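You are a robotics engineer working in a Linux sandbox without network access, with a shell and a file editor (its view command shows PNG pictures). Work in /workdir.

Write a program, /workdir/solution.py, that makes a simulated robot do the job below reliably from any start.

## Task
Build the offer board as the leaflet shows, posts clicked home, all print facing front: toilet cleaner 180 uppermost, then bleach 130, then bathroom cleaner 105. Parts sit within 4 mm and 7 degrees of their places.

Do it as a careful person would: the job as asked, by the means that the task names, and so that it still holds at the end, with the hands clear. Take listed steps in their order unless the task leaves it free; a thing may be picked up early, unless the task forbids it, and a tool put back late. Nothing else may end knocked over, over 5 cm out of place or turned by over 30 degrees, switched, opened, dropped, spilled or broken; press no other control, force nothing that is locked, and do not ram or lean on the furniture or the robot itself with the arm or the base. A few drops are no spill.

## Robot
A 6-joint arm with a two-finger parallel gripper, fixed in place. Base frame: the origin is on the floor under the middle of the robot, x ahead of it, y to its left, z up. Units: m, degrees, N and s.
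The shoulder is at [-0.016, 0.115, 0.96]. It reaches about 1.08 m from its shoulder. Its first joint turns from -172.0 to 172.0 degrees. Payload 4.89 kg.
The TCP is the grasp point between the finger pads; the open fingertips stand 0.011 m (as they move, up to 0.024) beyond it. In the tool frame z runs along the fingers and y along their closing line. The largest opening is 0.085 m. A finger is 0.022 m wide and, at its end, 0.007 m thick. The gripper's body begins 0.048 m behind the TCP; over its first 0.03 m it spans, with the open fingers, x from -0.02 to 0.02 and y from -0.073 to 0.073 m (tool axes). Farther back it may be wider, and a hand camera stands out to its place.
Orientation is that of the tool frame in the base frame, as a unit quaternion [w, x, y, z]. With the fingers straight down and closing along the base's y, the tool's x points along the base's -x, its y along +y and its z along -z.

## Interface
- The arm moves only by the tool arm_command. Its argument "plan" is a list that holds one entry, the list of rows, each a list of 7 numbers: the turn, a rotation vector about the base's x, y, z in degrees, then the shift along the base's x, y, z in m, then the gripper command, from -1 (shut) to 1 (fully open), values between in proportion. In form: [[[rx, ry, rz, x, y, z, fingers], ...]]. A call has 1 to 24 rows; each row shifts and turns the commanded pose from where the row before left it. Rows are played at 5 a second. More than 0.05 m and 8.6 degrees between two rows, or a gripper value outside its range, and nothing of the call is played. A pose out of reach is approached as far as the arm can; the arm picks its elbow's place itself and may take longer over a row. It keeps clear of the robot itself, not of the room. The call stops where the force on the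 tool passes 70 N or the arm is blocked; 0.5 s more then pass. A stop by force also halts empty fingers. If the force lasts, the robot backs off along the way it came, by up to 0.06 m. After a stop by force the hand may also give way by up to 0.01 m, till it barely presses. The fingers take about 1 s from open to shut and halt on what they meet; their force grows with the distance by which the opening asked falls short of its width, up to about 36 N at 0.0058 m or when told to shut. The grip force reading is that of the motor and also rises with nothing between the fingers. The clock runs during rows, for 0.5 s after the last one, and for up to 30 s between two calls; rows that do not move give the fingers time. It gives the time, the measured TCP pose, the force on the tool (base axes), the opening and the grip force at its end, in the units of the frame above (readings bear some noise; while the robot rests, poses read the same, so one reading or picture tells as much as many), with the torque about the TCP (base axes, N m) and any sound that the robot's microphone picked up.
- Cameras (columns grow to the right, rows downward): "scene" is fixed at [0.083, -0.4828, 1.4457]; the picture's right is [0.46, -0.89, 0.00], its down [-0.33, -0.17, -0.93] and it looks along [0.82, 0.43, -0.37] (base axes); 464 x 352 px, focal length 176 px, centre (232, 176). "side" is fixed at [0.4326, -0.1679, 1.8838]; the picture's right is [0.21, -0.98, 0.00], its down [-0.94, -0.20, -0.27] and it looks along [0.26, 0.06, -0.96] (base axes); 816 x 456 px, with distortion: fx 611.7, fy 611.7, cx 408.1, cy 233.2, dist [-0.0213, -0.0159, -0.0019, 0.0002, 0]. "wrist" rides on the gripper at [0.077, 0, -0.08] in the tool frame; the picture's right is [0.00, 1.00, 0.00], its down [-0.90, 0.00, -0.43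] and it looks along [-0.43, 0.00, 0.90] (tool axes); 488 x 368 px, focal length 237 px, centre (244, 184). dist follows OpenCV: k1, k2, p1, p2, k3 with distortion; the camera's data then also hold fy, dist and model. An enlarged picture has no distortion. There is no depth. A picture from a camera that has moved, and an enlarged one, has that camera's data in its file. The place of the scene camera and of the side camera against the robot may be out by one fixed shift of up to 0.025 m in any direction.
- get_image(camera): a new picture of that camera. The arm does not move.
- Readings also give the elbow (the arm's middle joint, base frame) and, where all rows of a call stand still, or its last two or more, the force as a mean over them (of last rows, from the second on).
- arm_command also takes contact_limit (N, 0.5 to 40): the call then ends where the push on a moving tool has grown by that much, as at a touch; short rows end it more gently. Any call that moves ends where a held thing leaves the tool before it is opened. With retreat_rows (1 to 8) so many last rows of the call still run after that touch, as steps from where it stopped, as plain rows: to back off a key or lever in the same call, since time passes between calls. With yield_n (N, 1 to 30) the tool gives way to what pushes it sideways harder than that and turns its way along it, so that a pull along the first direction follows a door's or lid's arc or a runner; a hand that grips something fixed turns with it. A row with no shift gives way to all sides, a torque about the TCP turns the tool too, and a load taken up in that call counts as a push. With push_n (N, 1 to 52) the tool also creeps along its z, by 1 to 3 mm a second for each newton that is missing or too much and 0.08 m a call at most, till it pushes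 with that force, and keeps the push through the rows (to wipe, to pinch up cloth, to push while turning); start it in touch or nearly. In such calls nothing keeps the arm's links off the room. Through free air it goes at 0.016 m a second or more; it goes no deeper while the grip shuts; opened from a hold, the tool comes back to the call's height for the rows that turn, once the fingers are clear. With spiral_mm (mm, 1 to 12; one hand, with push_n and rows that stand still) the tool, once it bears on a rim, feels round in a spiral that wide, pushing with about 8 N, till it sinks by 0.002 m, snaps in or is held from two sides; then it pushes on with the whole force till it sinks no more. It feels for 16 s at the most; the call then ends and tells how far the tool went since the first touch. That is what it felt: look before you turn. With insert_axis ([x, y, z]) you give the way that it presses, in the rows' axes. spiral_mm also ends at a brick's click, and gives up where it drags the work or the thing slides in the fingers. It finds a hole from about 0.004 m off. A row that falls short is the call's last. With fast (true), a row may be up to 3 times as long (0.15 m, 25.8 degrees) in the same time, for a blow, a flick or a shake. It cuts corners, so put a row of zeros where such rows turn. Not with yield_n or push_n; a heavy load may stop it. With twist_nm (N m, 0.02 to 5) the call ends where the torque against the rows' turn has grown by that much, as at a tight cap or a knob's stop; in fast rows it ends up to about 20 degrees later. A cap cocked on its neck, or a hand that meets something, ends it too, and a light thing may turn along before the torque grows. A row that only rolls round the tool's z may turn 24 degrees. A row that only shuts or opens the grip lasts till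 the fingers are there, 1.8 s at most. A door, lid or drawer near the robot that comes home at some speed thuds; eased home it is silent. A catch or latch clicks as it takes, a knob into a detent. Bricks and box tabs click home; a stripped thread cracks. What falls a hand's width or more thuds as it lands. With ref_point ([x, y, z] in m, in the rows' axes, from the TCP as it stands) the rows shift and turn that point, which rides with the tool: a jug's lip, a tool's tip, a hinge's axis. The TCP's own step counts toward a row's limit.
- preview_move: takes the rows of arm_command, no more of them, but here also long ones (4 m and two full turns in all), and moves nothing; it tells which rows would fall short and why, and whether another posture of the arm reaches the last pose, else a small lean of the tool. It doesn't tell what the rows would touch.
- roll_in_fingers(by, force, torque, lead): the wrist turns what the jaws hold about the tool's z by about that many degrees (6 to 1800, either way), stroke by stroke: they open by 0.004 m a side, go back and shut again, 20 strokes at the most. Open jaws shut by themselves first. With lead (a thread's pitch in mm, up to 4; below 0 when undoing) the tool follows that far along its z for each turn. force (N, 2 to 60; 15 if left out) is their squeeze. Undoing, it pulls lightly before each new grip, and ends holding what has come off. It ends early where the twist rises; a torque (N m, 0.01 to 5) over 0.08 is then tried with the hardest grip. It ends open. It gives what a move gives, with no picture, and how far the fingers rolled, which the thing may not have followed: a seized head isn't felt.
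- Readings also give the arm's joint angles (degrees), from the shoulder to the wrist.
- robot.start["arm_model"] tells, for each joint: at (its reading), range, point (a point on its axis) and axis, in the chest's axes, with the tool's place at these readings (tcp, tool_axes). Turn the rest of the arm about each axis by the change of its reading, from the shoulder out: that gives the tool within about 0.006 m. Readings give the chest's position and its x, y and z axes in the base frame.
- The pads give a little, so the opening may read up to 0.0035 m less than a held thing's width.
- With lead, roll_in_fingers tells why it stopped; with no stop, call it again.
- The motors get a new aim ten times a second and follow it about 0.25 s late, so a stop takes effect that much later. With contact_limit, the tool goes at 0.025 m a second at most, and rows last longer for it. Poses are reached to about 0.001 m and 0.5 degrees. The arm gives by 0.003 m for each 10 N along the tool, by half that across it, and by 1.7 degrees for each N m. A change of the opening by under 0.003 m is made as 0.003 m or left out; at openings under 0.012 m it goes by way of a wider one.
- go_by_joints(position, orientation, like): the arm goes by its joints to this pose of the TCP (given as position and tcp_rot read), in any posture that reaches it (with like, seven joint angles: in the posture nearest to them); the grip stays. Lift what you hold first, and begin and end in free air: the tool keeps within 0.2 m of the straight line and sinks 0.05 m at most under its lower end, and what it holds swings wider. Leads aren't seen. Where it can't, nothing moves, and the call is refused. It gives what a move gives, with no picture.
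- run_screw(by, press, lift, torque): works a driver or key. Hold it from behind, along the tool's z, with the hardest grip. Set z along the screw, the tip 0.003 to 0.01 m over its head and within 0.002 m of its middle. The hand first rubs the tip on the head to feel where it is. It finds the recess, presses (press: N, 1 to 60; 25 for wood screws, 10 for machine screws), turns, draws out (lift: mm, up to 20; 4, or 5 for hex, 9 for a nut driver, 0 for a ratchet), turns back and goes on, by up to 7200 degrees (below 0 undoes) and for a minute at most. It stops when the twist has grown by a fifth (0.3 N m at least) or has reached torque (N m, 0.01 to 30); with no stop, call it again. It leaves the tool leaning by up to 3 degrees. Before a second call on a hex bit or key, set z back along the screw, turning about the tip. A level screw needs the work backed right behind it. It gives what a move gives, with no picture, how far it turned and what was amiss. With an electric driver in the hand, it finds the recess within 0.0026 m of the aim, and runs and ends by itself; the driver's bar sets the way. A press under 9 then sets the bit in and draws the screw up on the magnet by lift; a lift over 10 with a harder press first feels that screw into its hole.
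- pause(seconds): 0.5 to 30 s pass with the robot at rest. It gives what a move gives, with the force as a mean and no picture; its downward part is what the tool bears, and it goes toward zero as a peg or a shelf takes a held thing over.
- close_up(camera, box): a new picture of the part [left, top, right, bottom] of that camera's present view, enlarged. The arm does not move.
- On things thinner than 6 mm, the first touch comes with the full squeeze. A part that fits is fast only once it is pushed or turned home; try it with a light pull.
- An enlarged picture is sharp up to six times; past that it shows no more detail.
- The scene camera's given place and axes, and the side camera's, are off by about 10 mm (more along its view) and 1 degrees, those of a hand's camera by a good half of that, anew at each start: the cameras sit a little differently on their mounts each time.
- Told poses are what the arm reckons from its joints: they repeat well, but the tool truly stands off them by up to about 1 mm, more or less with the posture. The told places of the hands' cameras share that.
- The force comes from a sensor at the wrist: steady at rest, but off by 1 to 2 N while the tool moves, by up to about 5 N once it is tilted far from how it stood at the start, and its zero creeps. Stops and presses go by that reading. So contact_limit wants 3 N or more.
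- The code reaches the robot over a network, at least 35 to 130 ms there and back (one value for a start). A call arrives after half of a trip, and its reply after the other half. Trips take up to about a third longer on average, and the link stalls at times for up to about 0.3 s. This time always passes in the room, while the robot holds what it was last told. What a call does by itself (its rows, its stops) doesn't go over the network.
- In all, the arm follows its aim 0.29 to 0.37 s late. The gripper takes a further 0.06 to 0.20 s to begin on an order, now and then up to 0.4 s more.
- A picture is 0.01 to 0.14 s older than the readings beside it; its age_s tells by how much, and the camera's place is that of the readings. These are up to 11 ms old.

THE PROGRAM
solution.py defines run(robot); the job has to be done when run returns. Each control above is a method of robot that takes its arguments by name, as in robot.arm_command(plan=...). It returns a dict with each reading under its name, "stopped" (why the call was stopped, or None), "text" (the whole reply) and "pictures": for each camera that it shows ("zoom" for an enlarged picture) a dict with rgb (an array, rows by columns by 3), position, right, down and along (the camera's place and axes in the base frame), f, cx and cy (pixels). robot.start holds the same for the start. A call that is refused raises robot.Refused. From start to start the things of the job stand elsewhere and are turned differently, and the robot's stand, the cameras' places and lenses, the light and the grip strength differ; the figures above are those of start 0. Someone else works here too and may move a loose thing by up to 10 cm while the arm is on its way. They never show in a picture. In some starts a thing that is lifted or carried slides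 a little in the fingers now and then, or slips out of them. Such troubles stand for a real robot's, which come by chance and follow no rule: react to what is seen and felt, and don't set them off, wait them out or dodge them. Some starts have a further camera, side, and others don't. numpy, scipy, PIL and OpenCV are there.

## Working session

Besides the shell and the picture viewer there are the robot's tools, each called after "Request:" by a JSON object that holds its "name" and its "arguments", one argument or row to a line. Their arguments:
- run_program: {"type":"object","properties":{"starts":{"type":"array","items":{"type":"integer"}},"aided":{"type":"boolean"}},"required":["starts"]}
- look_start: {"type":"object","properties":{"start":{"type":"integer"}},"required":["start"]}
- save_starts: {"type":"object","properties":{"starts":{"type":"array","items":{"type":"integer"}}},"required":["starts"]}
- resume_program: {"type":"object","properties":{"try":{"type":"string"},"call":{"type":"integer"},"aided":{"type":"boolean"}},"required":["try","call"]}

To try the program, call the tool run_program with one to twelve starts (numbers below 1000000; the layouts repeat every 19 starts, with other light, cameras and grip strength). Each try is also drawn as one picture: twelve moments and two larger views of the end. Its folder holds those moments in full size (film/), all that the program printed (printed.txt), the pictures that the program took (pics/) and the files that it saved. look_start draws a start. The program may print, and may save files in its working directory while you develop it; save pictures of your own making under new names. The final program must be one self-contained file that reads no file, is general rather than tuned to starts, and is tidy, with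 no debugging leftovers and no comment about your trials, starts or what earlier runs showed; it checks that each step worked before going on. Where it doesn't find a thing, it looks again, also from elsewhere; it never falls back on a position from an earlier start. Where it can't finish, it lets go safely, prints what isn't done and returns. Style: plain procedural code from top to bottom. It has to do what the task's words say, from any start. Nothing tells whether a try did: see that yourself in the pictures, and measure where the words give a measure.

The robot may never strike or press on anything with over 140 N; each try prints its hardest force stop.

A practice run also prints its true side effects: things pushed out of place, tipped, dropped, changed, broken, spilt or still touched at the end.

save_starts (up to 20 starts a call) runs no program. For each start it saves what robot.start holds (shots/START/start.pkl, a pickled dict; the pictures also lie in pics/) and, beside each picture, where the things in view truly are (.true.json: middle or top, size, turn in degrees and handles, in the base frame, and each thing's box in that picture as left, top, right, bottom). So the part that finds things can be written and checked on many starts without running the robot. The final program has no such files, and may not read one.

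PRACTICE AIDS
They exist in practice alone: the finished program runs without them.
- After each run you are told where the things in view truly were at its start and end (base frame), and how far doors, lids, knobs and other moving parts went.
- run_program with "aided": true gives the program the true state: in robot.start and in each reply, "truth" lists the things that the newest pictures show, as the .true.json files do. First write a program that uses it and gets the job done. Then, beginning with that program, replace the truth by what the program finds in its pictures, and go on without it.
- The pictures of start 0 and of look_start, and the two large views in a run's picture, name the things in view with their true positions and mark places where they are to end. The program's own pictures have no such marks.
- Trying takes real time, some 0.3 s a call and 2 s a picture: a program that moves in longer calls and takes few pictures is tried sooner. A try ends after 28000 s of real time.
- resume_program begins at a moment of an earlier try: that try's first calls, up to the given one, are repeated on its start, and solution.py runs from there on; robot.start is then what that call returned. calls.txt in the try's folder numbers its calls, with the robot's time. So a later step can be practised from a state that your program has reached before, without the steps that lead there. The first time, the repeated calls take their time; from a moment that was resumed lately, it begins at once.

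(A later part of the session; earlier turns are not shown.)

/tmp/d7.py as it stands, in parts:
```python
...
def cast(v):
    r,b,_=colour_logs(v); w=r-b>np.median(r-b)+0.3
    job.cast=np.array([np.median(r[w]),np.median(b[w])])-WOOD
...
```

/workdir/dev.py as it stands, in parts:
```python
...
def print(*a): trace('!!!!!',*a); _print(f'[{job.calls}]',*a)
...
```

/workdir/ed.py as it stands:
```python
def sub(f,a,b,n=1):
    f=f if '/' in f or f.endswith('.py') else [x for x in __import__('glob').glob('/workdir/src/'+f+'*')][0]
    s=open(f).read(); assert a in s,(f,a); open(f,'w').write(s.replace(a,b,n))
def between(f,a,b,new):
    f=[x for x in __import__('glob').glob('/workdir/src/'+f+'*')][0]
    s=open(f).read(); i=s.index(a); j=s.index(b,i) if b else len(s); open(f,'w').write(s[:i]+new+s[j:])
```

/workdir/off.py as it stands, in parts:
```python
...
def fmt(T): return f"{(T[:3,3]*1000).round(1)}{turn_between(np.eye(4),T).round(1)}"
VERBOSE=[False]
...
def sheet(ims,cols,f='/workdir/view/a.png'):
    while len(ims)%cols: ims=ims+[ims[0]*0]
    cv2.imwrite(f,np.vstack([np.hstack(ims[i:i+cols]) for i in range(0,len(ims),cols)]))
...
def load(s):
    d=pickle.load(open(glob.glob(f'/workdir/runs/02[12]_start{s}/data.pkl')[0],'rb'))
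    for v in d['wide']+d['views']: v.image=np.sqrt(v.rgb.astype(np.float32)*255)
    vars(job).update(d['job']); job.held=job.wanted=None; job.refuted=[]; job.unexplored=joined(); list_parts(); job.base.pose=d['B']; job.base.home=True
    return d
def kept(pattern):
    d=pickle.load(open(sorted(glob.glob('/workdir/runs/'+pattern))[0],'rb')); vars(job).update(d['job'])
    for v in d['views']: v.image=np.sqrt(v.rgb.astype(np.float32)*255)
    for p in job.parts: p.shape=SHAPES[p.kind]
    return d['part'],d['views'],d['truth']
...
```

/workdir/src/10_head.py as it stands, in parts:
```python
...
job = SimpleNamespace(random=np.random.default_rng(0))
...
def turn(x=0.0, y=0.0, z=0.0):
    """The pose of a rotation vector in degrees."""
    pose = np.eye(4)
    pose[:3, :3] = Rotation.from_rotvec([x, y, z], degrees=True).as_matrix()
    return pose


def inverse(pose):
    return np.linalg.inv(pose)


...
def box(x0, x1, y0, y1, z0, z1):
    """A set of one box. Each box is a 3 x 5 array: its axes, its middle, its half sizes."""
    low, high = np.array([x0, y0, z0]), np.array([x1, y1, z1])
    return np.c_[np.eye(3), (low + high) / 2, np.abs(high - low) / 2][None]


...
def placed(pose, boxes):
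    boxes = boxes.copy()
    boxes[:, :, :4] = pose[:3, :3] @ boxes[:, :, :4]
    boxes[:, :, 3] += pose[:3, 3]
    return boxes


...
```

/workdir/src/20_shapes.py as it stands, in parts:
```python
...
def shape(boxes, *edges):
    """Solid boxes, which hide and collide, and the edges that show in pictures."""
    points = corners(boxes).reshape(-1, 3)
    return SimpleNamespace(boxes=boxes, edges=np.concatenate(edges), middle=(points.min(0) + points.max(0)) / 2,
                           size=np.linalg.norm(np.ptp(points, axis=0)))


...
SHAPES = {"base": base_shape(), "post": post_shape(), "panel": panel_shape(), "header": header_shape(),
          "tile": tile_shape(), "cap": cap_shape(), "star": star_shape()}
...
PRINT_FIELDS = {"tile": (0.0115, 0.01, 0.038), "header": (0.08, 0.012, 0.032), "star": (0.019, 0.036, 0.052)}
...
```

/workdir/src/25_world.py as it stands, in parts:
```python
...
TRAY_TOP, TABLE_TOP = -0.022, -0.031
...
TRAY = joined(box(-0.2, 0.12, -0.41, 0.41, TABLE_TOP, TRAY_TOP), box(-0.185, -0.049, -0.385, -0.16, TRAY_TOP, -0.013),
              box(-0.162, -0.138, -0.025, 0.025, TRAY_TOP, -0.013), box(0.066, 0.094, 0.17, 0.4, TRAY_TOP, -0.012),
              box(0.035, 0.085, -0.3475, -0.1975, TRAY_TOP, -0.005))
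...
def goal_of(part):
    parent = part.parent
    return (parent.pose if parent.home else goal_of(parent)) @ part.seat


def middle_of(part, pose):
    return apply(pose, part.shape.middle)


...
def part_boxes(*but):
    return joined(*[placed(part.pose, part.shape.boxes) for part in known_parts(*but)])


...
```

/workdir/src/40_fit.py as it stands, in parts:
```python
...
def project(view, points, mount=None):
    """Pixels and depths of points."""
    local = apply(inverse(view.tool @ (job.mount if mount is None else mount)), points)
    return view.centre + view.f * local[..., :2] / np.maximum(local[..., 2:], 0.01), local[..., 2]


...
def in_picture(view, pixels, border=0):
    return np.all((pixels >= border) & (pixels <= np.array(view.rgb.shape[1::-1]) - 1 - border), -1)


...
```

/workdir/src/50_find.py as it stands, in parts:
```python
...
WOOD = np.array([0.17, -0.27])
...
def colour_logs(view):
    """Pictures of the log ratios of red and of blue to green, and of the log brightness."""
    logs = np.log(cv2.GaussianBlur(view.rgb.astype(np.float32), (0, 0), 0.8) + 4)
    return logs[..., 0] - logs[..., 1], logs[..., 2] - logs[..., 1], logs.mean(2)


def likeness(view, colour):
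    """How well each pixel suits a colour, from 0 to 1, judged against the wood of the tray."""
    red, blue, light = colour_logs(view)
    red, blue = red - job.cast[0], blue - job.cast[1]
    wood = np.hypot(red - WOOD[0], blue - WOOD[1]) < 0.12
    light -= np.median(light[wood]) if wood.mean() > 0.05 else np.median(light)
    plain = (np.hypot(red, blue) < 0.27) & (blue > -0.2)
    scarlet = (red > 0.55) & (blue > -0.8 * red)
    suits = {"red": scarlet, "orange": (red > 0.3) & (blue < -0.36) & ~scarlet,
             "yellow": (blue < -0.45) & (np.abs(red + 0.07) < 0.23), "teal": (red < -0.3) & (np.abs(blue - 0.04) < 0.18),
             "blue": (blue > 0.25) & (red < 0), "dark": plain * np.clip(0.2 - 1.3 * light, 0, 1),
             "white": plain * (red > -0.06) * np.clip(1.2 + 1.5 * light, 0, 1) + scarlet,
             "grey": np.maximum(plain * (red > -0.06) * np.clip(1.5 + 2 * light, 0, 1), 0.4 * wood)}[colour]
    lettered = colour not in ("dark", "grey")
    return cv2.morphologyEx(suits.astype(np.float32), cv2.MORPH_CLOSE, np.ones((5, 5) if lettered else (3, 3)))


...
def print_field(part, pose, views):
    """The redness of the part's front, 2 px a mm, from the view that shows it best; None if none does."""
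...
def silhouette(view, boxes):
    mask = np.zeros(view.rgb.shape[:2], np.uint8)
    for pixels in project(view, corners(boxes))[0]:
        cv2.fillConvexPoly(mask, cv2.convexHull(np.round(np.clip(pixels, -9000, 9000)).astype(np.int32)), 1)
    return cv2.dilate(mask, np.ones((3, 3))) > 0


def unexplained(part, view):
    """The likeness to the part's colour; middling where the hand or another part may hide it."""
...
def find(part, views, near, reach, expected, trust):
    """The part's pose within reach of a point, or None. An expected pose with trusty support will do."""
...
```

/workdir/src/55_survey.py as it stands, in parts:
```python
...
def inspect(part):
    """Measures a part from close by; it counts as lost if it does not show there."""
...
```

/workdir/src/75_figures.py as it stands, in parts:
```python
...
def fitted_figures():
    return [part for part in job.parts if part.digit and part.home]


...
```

```bash
cd /workdir && cat > /tmp/r4.py <<'E'
exec(open('/workdir/off.py').read())
vars(job).update(pickle.load(open('/workdir/runs/028_start60/ck0439.pkl','rb')))
for p in job.parts: p.shape=SHAPES[p.kind]
for f in fitted_figures(): print(f.name,fmt(inverse(job.tray)@goal_of(f)))
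print(fmt(inverse(job.tray)@job.base.pose))
E
python /tmp/r4.py; grep -E "end (header|star)" runs/03[0-3]_start60/log.txt | cut -c1-150
```

```text
figure 1 for the bathroom cleaner [-21.9  -3.    3.6][-0.1 -0.1  0.1]
figure 0 for the bathroom cleaner [-21.8 -37.    3.7][-0.1 -0.1  0.1]
figure 5 for the bathroom cleaner [-21.8 -71.    3.7][-0.1 -0.1  0.1]
figure 1 for the bleach [-21.2  -3.   53.2][-0.  -0.3  0.1]
figure 3 for the bleach [-21.1 -37.   53.2][-0.  -0.3  0.1]
figure 0 for the bleach [-21.1 -71.   53.3][-0.  -0.3  0.1]
figure 1 for the toilet cleaner [-20.8  -1.7 103.4][ 0.1 -0.1  0.2]
figure 8 for the toilet cleaner [-20.7 -35.7 103.3][ 0.1 -0.1  0.2]
figure 0 for the toilet cleaner [-20.5 -69.7 103.3][ 0.1 -0.1  0.2]
[-0.3  0.1  0.4][-0. -0.  0.]
runs/030_start60/log.txt:[661] end header [ -1.1  -0.3 150.4][-0.  -0.1  0. ] sure err[-1. -1. -1.] tilt 0/1
runs/030_start60/log.txt:[661] end star [ -1.2  -0.3 191.4][-0.  -0.1  0. ] sure err[ 1. -1. -1.] tilt 0/1
runs/032_start60/log.txt:[666] end header [ -1.1  -0.3 150.4][-0.  -0.1  0. ] sure err[-1. -1. -1.] tilt 0/0
runs/032_start60/log.txt:[666] end star [ -1.2  -0.3 191.4][-0.  -0.1  0. ] sure err[ 2. -1. -1.] tilt 0/5
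runs/033_start60/log.txt:[602] end header [ -1.1  -0.3 150.4][-0.  -0.1  0. ] sure err[-1. -2. -1.] tilt 0/2
runs/033_start60/log.txt:[602] end star [ -1.2  -0.3 191.4][-0.  -0.1  0. ] sure err[-5. -2. -1.] tilt 0/6
```

```bash
cd /workdir && grep -nE "cap" runs/028_start64/log.txt | cut -c1-260 | head -30; ls runs/028_start64/k00*; cat > /tmp/s2.py <<'E'
exec(open('/workdir/off.py').read())
fs=sorted(glob.glob('/workdir/runs/028_start64/k00*search.pkl'))
ims=[]
for f in fs[:3]:
    part,views,tr=kept(f.split('runs/')[1])
    c=np.array([0.392,-0.075,0.752])
    for v in views:
        p=project(v,c)[0]
        if in_picture(v,p,4):
            im=cv2.getRectSubPix(v.rgb[:,:,::-1].copy(),(100,100),tuple(map(float,p)))
            ink=cv2.getRectSubPix((unexplained(part,v)*255).astype(np.uint8),(100,100),tuple(map(float,p)))
            ims.append(cv2.resize(np.vstack([im,cv2.cvtColor(ink,cv2.COLOR_GRAY2BGR)]),None,fx=2,fy=2))
    print(f,len(views),len(ims))
sheet(ims[:16],8)
E
python /tmp/s2.py
```

```text
41:[33] find cap of the left post [0.68/0.33/17, 0.70/0.72/28, 0.48/0.33/8, 0.42/0.53/9, 0.49/0.25/4, 0.48/0.52/10, 0.43/0.31/6, 0.58/0.27/5]
42:[33] seen cap of the left post [-189.1  160.   -22. ][ 0.  -0.  27.6] err[-0.  0.  0.] tilt 0/0
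43:[33] find cap of the right post [0.68/0.33/17, 0.48/0.33/8, 0.38/0.37/4, 0.25/0.13/0, 0.59/0.26/7, 0.60/0.23/6, 0.52/0.31/8, 0.61/0.23/4]
44:[33] seen cap of the right post [-211.8 -122.4  -19. ][ 126.     2.7 -126. ] err[0. 0. 0.] tilt 90/90
45:[40] find cap of the left post [0.64/0.74/40, 0.25/0.58/5, 0.64/0.73/37, 0.33/0.64/8, 0.18/0.30/-1, 0.24/0.40/2, 0.30/0.54/5, 0.64/0.73/39, 0.30/0.54/5]
46:[40] inspected cap of the left post [-189.   159.9  -22. ][-0.  0. 27.] sure err[-0. -0.  0.] tilt 0/0
47:[47] find cap of the right post [0.55/0.17/7, 0.44/0.19/8, 0.30/0.16/2, 0.28/0.17/1, 0.34/0.32/4, 0.41/0.20/5, 0.36/0.21/4, 0.32/0.29/5, 0.36/0.32/7]
48:[47] inspected cap of the right post LOST
61:[54] find cap of the right post [0.60/0.31/10, 0.42/0.26/5, 0.52/0.46/7, 0.37/0.01/0, 0.46/0.33/4, 0.45/0.27/4, 0.47/0.28/4, 0.40/0.06/1]
62:[54] seen cap of the right post [-227.7 -123.3  -19. ][-2.3 90.   2.3] err[0. 0. 0.] tilt 90/90
63:[61] find cap of the right post [0.45/0.19/8, 0.46/0.19/8, 0.30/0.18/2, 0.31/0.18/3, 0.36/0.31/5, 0.29/0.30/4, 0.39/0.22/6, 0.40/0.29/7, 0.42/0.34/9]
64:[61] inspected cap of the right post LOST
65:[61] find cap of the right post [0.60/0.31/10, 0.42/0.26/5, 0.52/0.46/7, 0.38/0.00/0, 0.59/0.32/10, 0.46/0.32/4, 0.46/0.33/4, 0.50/0.32/4]
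100:[76] find cap of the left post [0.70/0.72/27]
101:[76] seen cap of the left post [-189.1  159.8  -22. ][-0.  -0.  27.9] err[-0. -0.  0.] tilt 0/0
102:[76] find cap of the right post [0.67/0.32/16, 0.47/0.34/8, 0.40/0.42/4, 0.27/0.01/0, 0.49/0.24/4, 0.59/0.22/6, 0.60/0.24/4, 0.56/0.21/3]
103:[76] seen cap of the right post LOST
138:[95] find cap of the left post [0.65/0.70/22]
139:[95] seen cap of the left post [-188.8  159.8  -22. ][-0.   0.  27.4] err[ 0. -0.  0.] tilt 0/0
140:[95] find cap of the right post [0.57/0.31/12, 0.44/0.27/5, 0.39/0.26/3, 0.29/0.18/2, 0.49/0.28/5, 0.46/0.29/6, 0.45/0.27/5, 0.44/0.31/4]
141:[95] seen cap of the right post LOST
142:[95] !!!!! cap of the right post: it is nowhere to be seen
297:[315] find cap of the right post [0.25/0.13/0, 0.25/0.12/0, 0.31/0.12/1, 0.22/0.23/0, 0.42/0.23/3, 0.37/0.27/3, 0.35/0.27/3, 0.35/0.24/3]
298:[315] seen cap of the right post LOST
396:[466] ===== cap of the left post [-188.8  159.8  -22. ][-0.   0.  27.4] err[ 0. -0.  0.] tilt 0/0
397:[475] find cap of the left post [0.61/0.74/37, 0.24/0.41/2, 0.61/0.73/36, 0.60/0.74/37, 0.22/0.28/1, 0.28/0.39/3, 0.34/0.50/7, 0.35/0.39/7, 0.61/0.72/36]
398:[475] inspected cap of the left post [-189.1  159.9  -22. ][-0.   0.  27.1] sure err[-0. -0.  0.] tilt 0/0
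399:[475] move cap of the left post [-189.1  159.9  -22. ][-0.   0.  27.1] sure err[-0. -0.  0.] tilt 0/0 6.73e-08 [-0.   0.  27.1][  0. 180.  -0.] to final
413:[493] ===== cap of the left post [  0.3 111.1 190.3][ 0.1  0.1 -0.1] sure err[ 0.  0. -0.] tilt 0/0
414:[493] ===== cap of the right post LOST
runs/028_start64/k0040_inspect.pkl
runs/028_start64/k0047_inspect.pkl
runs/028_start64/k0054_search.pkl
runs/028_start64/k0061_inspect.pkl
runs/028_start64/k0076_search.pkl
runs/028_start64/k0095_search.pkl
runs/028_start64/k0098_before.pkl
/workdir/runs/028_start64/k0054_search.pkl 3 3
/workdir/runs/028_start64/k0076_search.pkl 7 7
/workdir/runs/028_start64/k0095_search.pkl 9 11
```

View /workdir/view/a.png

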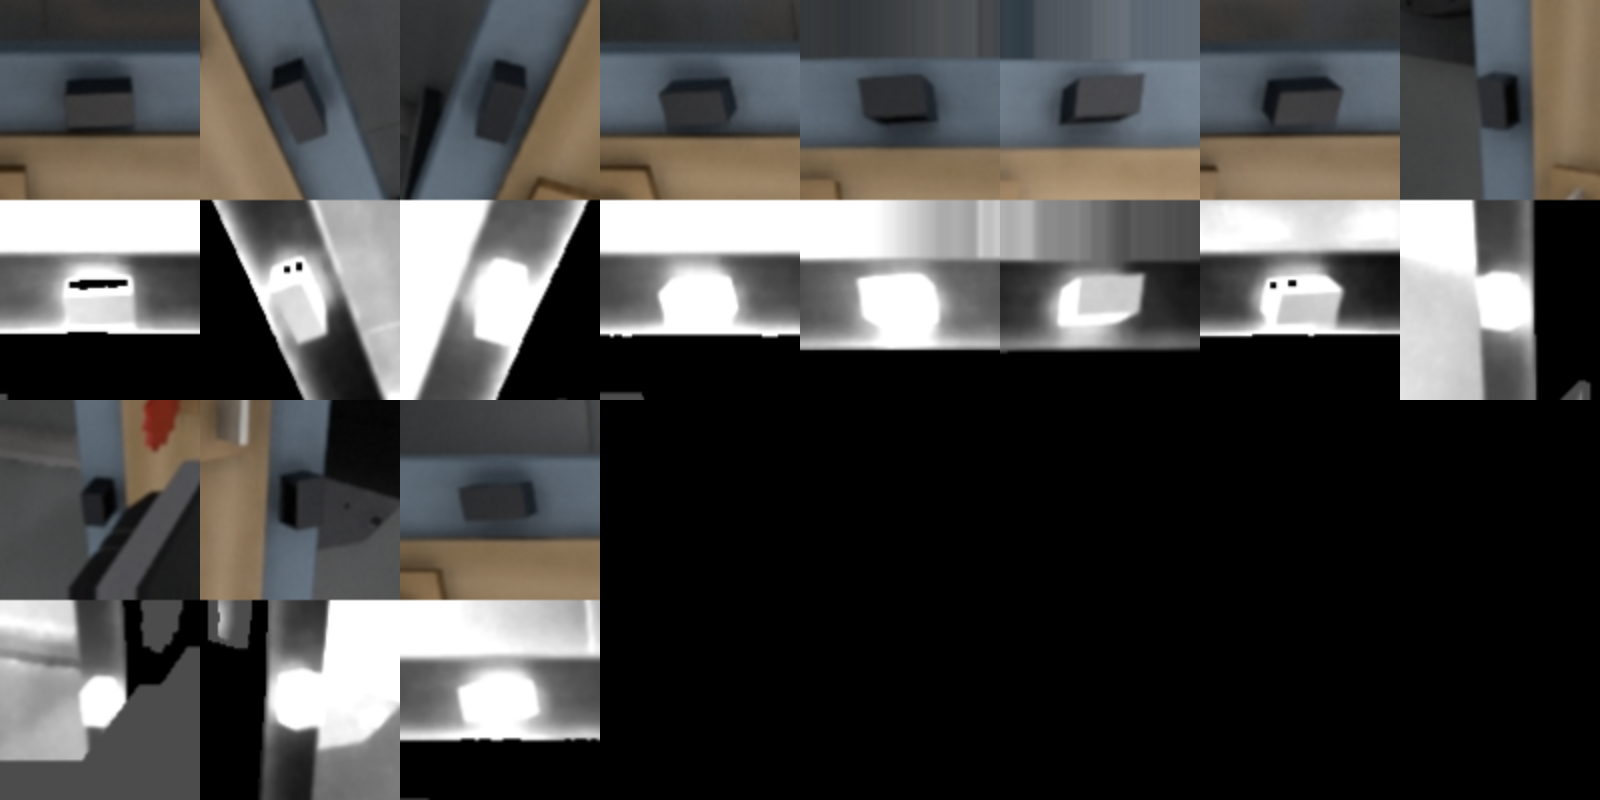

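```bash
cd /workdir && cat > /tmp/s3.py <<'E'
exec(open('/workdir/off.py').read())
import matplotlib; matplotlib.use('Agg'); import matplotlib.pyplot as plt
E
python /tmp/s3.py 2>&1 | tail -1; cat > /tmp/s3.py <<'E'
exec(open('/workdir/off.py').read())
for run in sorted(glob.glob('/workdir/runs/028_start*')):
    caps=[];tab=[];
    for f in sorted(glob.glob(run+'/k*inspect.pkl')):
        d=pickle.load(open(f,'rb'))
        if d['part'].kind!='cap': continue
        part,views,tr=kept(f.split('runs/')[1])
        for v in views:
            red,blue,light=colour_logs(v); red=red-job.cast[0]; blue=blue-job.cast[1]
            wood=np.hypot(red-WOOD[0],blue-WOOD[1])<0.12
            light-=np.median(light[wood]) if wood.mean()>0.05 else np.median(light)
            m=cv2.erode(silhouette(v,placed(part.pose,part.shape.boxes)).astype(np.uint8),np.ones((11,11)))>0
            A=np.dstack([red,blue,light]); caps.append(A[m][::7])
            t=silhouette(v,placed(job.tray,box(-0.232,-0.208,-0.3,0.3,TABLE_TOP-0.0001,TABLE_TOP)))|silhouette(v,placed(job.tray,box(0.128,0.15,-0.3,0.3,TABLE_TOP-0.0001,TABLE_TOP)))
            t&=~silhouette(v,part_boxes())&~silhouette(v,placed(job.tray,TRAY))
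            tab.append(A[t][::7])
    caps=np.concatenate(caps);tab=np.concatenate(tab)
    q=lambda a:' '.join('/'.join(f'{x:.2f}' for x in np.percentile(a[:,k],(5,50,95))) for k in range(3)) if len(a) else ''
    print(run[-7:],'cap',q(caps[caps[:,2]>-1.2]),'| dark',f'{np.mean(caps[:,2]<-1.2):.2f}',q(caps[caps[:,2]<-1.2])[:33],'| table',q(tab))
E
python /tmp/s3.py
```

```text
ModuleNotFoundError: No module named 'matplotlib'
_start0 cap -0.02/0.01/0.19 -0.30/0.02/0.06 -1.07/-0.66/-0.50 | dark 0.18 0.17/0.26/0.32 -0.50/-0.37/-0.18  | table -0.12/-0.10/0.17 -0.26/0.09/0.10 -0.29/-0.02/0.10
start58 cap -0.01/0.02/0.04 -0.01/0.02/0.04 -0.98/-0.73/-0.44 | dark 0.22 -0.18/0.24/0.32 -0.51/-0.32/0.16  | table -0.12/-0.10/-0.08 0.08/0.09/0.11 -0.34/-0.05/0.16
start59 cap -0.04/0.00/0.19 -0.39/0.01/0.05 -1.09/-0.70/-0.36 | dark 0.20 0.16/0.26/0.31 -0.53/-0.40/-0.20  | table -0.12/-0.10/0.19 -0.30/0.08/0.10 -0.29/0.01/0.14
start60 cap -0.04/0.01/0.19 -0.33/0.03/0.08 -1.15/-0.78/-0.46 | dark 0.21 -0.23/0.25/0.36 -0.60/-0.35/0.17  | table -0.20/-0.10/-0.07 0.07/0.10/0.17 -1.02/-0.09/0.01
start61 cap -0.02/0.01/0.12 -0.13/0.04/0.07 -1.11/-0.78/-0.63 | dark 0.39 -0.15/0.15/0.28 -0.40/-0.11/0.11  | table -0.13/-0.11/0.17 -0.28/0.10/0.12 -0.34/-0.08/0.08
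start62 cap -0.00/0.03/0.11 -0.06/0.03/0.07 -1.03/-0.72/-0.61 | dark 0.22 -0.09/0.25/0.34 -0.42/-0.28/0.14  | table -0.12/-0.09/0.18 -0.27/0.11/0.13 -0.27/-0.08/0.06
start63 cap -0.01/0.02/0.18 -0.28/0.02/0.06 -0.93/-0.65/0.06 | dark 0.15 0.19/0.27/0.34 -0.51/-0.35/-0.16  | table -0.12/0.15/0.17 -0.28/-0.23/0.11 -0.20/-0.02/0.11
start64 cap -0.06/0.01/0.03 -0.02/0.02/0.08 -1.02/-0.68/-0.45 | dark 0.25 -0.23/-0.18/0.20 -0.24/0.17/0.20  | table -0.12/-0.10/0.17 -0.28/0.09/0.10 -0.39/-0.07/0.11
start65 cap -0.02/0.01/0.23 -0.35/0.03/0.06 -1.11/-0.70/-0.52 | dark 0.16 -0.22/0.22/0.34 -0.56/-0.26/0.22  | table -0.12/-0.11/-0.09 0.08/0.10/0.11 -0.33/-0.10/0.01
start66 cap -0.03/0.00/0.21 -0.30/0.03/0.06 -1.04/-0.79/-0.60 | dark 0.20 0.20/0.28/0.34 -0.49/-0.36/-0.22  | table -0.14/-0.12/0.20 -0.30/0.11/0.13 -0.12/-0.00/0.22
start67 cap -0.03/0.01/0.04 -0.01/0.02/0.06 -0.99/-0.67/-0.59 | dark 0.23 0.17/0.25/0.32 -0.48/-0.34/-0.20  | table -0.13/0.15/0.18 -0.31/-0.23/0.12 -0.29/-0.03/0.10
start68 cap -0.01/0.02/0.17 -0.26/0.01/0.04 -0.98/-0.65/-0.50 | dark 0.21 0.18/0.28/0.36 -0.61/-0.45/-0.22  | table -0.11/-0.09/-0.07 0.05/0.07/0.08 -0.20/-0.12/0.02
```

```bash
cd /workdir && python - <<'E'
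exec(open('ed.py').read())
sub('50','''    scarlet = (red > 0.55)''','''    unlike_table = np.clip(2 - 10 * (blue - red), 0, 1) + np.clip(-3 - 3 * light, 0, 1)
    scarlet = (red > 0.55)''')
sub('50','''"dark": plain * np.clip(0.2 - 1.3 * light, 0, 1),''','''"dark": plain * np.clip(np.minimum(0.2 - 1.3 * light, unlike_table), 0, 1),''')
E
cat > /tmp/s4.py <<'E'
exec(open('/workdir/off.py').read())
VERBOSE[0]=True
for k in ('0047_inspect','0061_inspect','0054_search','0076_search','0095_search'):
    part,views,tr=kept(f'028_start64/k{k}.pkl'); job.refuted=[]
    c=np.array([0.392,-0.075,0.752])
    p=find(part,views,c,0.03 if 'insp' in k else 0.2,[part.pose] if part.pose is not None else [],1.0)
    print(k,None if p is None else (fmt(inverse(job.tray)@p),middle_of(part,p)-c))
E
python /tmp/s4.py
cat > /tmp/s5.py <<'E'
exec(open('/workdir/off.py').read())
from collections import defaultdict
S=defaultdict(list)
def bp(f): 
    g=cv2.GaussianBlur(f,(0,0),1.0); return (g-cv2.GaussianBlur(g,(0,0),4)).std()
for run in sorted(glob.glob('/workdir/runs/028_start*')):
    for f in sorted(glob.glob(run+'/k*inspect.pkl')+glob.glob(run+'/k*search.pkl')+glob.glob(run+'/k*before.pkl')+glob.glob(run+'/k*left.pkl')):
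        part,views,tr=kept(f.split('runs/')[1])
        for p in job.parts:
            if p.kind in PRINT_FIELDS and p.pose is not None and p is not job.held and (p.sure or p is part) and not (p.kind=='star' and '66' in run) and abs(p.pose[2,2])>0.9:
                for v in views:
                    if not in_picture(v,project(v,middle_of(p,p.pose))[0],5): continue
                    for name,P in (('front',p.pose),('back',p.pose@turn(z=180))):
                        fl=print_field(p,P,[v])
                        if fl is not None: S[p.kind,name].append((fl.std(),bp(fl)))
for k,v in sorted(S.items()): print(k,len(v),np.percentile(v,(0,2,10,50,90,98,100),axis=0).T.round(3).tolist())
E
python /tmp/s5.py
```

```text
find cap of the right post ['0.55/0.59/24', '0.44/0.59/24', '0.29/0.55/6', '0.30/0.53/7', '0.33/0.51/7', '0.36/0.51/11', '0.44/0.65/17', '0.37/0.62/12', '0.31/0.62/8']
0047_inspect ('[-211.8 -122.6  -19. ][ 126.1    2.6 -126.1]', array([0.0002, 0.0001, 0.0005]))
find cap of the right post ['0.45/0.58/25', '0.45/0.58/25', '0.30/0.57/7', '0.31/0.53/7', '0.37/0.51/8', '0.45/0.63/26', '0.44/0.58/24', '0.39/0.62/14', '0.36/0.52/8']
0061_inspect ('[-211.7 -123.   -19. ][  1.9 -90.    1.9]', array([ 0.0003, -0.0003,  0.0005]))
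find cap of the right post ['0.60/0.55/18', '0.42/0.52/9', '0.36/-0.00/0', '0.34/0.03/0', '0.58/0.56/18', '0.46/0.37/5', '0.43/0.59/8', '0.45/0.36/5']
0054_search ('[-227.7 -123.3  -19. ][-2.4 90.   2.4]', array([0.0003, 0.0001, 0.0005]))
find cap of the right post ['0.67/0.67/34', '0.47/0.73/17', '0.28/0.21/1', '0.32/0.22/1', '0.58/0.65/17', '0.51/0.68/18', '0.50/0.37/4', '0.51/0.37/5']
0076_search ('[-211.7 -122.4  -19. ][ 126.     2.8 -126. ]', array([0.0003, 0.0002, 0.0005]))
find cap of the right post ['0.57/0.59/22', '0.44/0.55/10', '0.38/0.46/5', '0.30/0.22/3', '0.44/0.57/9', '0.46/0.58/10', '0.33/0.62/5', '0.43/0.39/6']
0095_search ('[-211.9 -122.8  -19. ][ 125.8    3.1 -125.8]', array([ 0.0001, -0.0002,  0.0005]))
('header', 'front') 89 [[0.105, 0.136, 0.161, 0.269, 0.406, 0.459, 0.474], [0.028, 0.036, 0.057, 0.12, 0.198, 0.233, 0.264]]
('star', 'back') 50 [[0.016, 0.018, 0.02, 0.031, 0.059, 0.211, 0.424], [0.005, 0.006, 0.007, 0.012, 0.023, 0.101, 0.124]]
('star', 'front') 12 [[0.159, 0.16, 0.162, 0.31, 0.396, 0.486, 0.511], [0.044, 0.044, 0.046, 0.111, 0.163, 0.231, 0.25]]
('tile', 'back') 36 [[0.011, 0.011, 0.012, 0.021, 0.034, 0.148, 0.216], [0.002, 0.003, 0.003, 0.004, 0.01, 0.019, 0.031]]
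('tile', 'front') 220 [[0.067, 0.101, 0.156, 0.292, 0.446, 0.594, 0.633], [0.021, 0.027, 0.048, 0.104, 0.187, 0.256, 0.305]]
```

```bash
cd /workdir && ls && wc -l src/*.py && cat build.sh && cat ed.py && cat dev.py && cat exp.py
```

```text
__pycache__
build.sh
cal0.npy
dev.py
ed.py
exp.py
lg.sh
lib0.py
log.sh
main0.py
main1.py
meas.py
mont.py
off.py
orth.py
pics
runs
shots
solution.py
src
start0
view
  116 src/10_head.py
  108 src/20_shapes.py
  109 src/25_world.py
  155 src/30_arm.py
   94 src/35_route.py
  155 src/40_fit.py
   19 src/45_calibrate.py
  296 src/50_find.py
  185 src/55_survey.py
  178 src/60_grip.py
  213 src/70_handle.py
   77 src/75_figures.py
  136 src/80_main.py
 1841 total
#!/bin/bash
cd /workdir && cat src/*.py dev.py > solution.py && python -m py_compile solution.py && echo built
def sub(f,a,b,n=1):
    f=f if '/' in f or f.endswith('.py') else [x for x in __import__('glob').glob('/workdir/src/'+f+'*')][0]
    s=open(f).read(); assert a in s,(f,a); open(f,'w').write(s.replace(a,b,n))
def between(f,a,b,new):
    f=[x for x in __import__('glob').glob('/workdir/src/'+f+'*')][0]
    s=open(f).read(); i=s.index(a); j=s.index(b,i) if b else len(s); open(f,'w').write(s[:i]+new+s[j:])


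# ---- development hooks
import pickle as _pk, time as _tm, copy as _cp, traceback as _tb
np.set_printoptions(suppress=True, linewidth=200, precision=2)
RESUME=None
_T={}; _t0=_tm.time(); _log=open('log.txt','a'); _truth={}
def fmt(T): return f"{(T[:3,3]*1000).round(1)}{turn_between(np.eye(4),T).round(1)}"
def _true(p):
    key={'panel':p.colour,'tile':{'0':'zero','1':'one','2':'two','3':'three','4':'four','5':'five','7':'seven','8':'eight'}.get(p.digit),'post':'sign post'}.get(p.kind,p.kind)
    c=middle_of(p,p.pose); ts=[t for t in _truth.get('now',[]) if key in t['name']]
    if not ts: return ''
    t=min(ts,key=lambda t:np.linalg.norm(c-t['centre']))
    return f" err{((c-t['centre'])*1000).round(0)} tilt {np.degrees(np.arccos(np.clip(p.pose[2,2],-1,1))):.0f}/{t.get('tilt')}"
def trace(*a):
    out=[]
    for x in a:
        if isinstance(x,np.ndarray): out.append(fmt(x) if x.shape==(4,4) else str(x.round(1)))
        elif isinstance(x,float): out.append(f"{x:.3g}")
        elif isinstance(x,SimpleNamespace): out.append(x.name+(' LOST' if x.pose is None else ' '+fmt(inverse(job.tray)@x.pose)+(' sure' if x.sure else '')+_true(x)))
        else: out.append(str(x).replace("'",""))
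    _log.write(f"[{job.calls}] "+' '.join(out)+'\n'); _log.flush()
_print=print
def print(*a): trace('!!!!!',*a); _print(f'[{job.calls}]',*a)
def _state(): return {k:v for k,v in vars(job).items() if k not in ('robot','lens')}
def keep(tag,part,views):
    vs=[_cp.copy(v) for v in views]
    for v in vs: del v.image
    _pk.dump(dict(views=vs,job=_state(),part=part,truth=_truth.get('now')),open(f'k{job.calls:04d}_{tag}.pkl','wb'))
class _Count:
    def __init__(s,r): s.r=r; s.start=r.start; s.Refused=r.Refused
    def __getattr__(s,n):
        def f(**k):
            job.calls+=1
            t=_tm.time(); r=getattr(s.r,n)(**k)
            _T[n]=round(_T.get(n,0)+_tm.time()-t,1); _T['all']=round(_tm.time()-_t0)
            if r.get('truth'):
                tr=r['truth']; _truth['now']=tr['things'] if isinstance(tr,dict) and 'things' in tr else tr
            h=r['text'].partition('heard:')[2].split('\n')[0]
            if h: trace('heard',h)
            if r.get('stopped') and 'contact_limit' not in k: trace('STOPPED',r['stopped'])
            return r
        return f
def checkpoint(): _pk.dump(dict(_state(),lens=job.lens),open(f'ck{job.calls:04d}.pkl','wb'))
_run=run
def run(robot):
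    job.calls=0
    try:
        if RESUME and robot.start['t']>0:
            vars(job).update(_pk.load(open('/workdir/runs/'+RESUME,'rb'))); job.robot=_Count(robot)
            if 'tcp_rot' in robot.start: note(robot.start)
            for p in job.parts: p.shape=SHAPES[p.kind]
            build()
        else: _run(_Count(robot))
        job.robot.get_image(camera='wrist')
        for p in job.parts:
            if p.pose is not None and p.parent: trace('end',p)
    except Exception: print(_tb.format_exc()[-900:])
    trace(_T); _print(_T)
RESUME='028_start60/ck0439.pkl'
def true_lean(fig):
    c=middle_of(fig,goal_of(fig)); t=min([t for t in _truth['now'] if 'tile' in t['name']],key=lambda t:np.linalg.norm(c-t['centre']))
    return f"{t['tilt']}@{(t['centre'][0]-c[0])*1000:.0f}"
def creep_to(tool):
    for _ in range(6):
        miss=(tool-job.tool)[:3,3]
        if np.linalg.norm(miss[:2])<0.0004: break
        play(line(job.aim,shift(*0.75*miss)@job.aim,0.0004),rest=1)
    return ((job.tool-tool)[:3,3]*1000).round(1)
def build():
    figs=fitted_figures(); back=job.base.pose[:3,0]; left=job.base.pose[:3,1]
    for fig in figs:
        job.asked_opening=0.0
        tool=touching(apply(levelled(goal_of(fig)),(0.002,0,0.032)),back,[turn(y=-p) for p in (40,35,30,25)])
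        travel(shift(*-0.03*back)@tool)
        feel_to(shift(*0.001*back)@tool,5)
        feel_to(shift(*-0.03*back)@tool,10)
    measure_figures(figs)
    for k in (1,0,2,4,3,5,7,6,8):
        fig=figs[k]
        job.asked_opening=0.04
        side=1 if k%3<2 else -1
        room=0.004
        if k%3==1:
            gaps={s:abs((figs[k-s].pose-fig.pose)[:3,3]@left)-0.026 for s in (1,-1)}
            side=max(gaps,key=gaps.get); room=gaps[side]-0.007
        point=apply(fig.pose,(0.0022,side*(0.013+room/2+0.007+0.02),0.024))
        tool=touching(point,back,[turn(y=-p) for p in (40,35,30)])
        tool=tool@shift(z=fingertip(0)-fingertip(0.04))
        travel(shift(*-0.03*back)@tool)
        feel_to(shift(*-0.008*back)@tool,5)
        out=[job.opening,room*1000,clearance([tool],hand_boxes(0.04)[4:],obstacles())*1000]
        for off in (0,0.0008,-0.0008):
            t=shift(*off*left)@tool
            out.append(creep_to(shift(*-0.007*back)@t)); f0=job.force
            ok=play(line(job.aim,shift(*0.0075*back)@job.aim,0.001),rest=1,contact_limit=3)
            out+=[ok,((job.tool-t)[:3,3]*1000).round(1),(job.force-f0).round(1)]
            if ok and (job.force-f0)@back>-1.5: break
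        snap(points_of(fig,fig.pose),0.02); out.append(true_lean(fig))
        a=shift(*-side*(room/2+0.003)*left)@job.aim
        play(line(job.aim,a,0.001)+[a]+line(a,shift(*-side*0.001*left-0.012*back)@a,0.003),rest=1)
        snap(points_of(fig,fig.pose),0.02); out+=[true_lean(fig)]
        feel_to(shift(*-0.03*back)@tool,10)
        trace('drag',fig.name,*out)
    measure_figures(figs)
```

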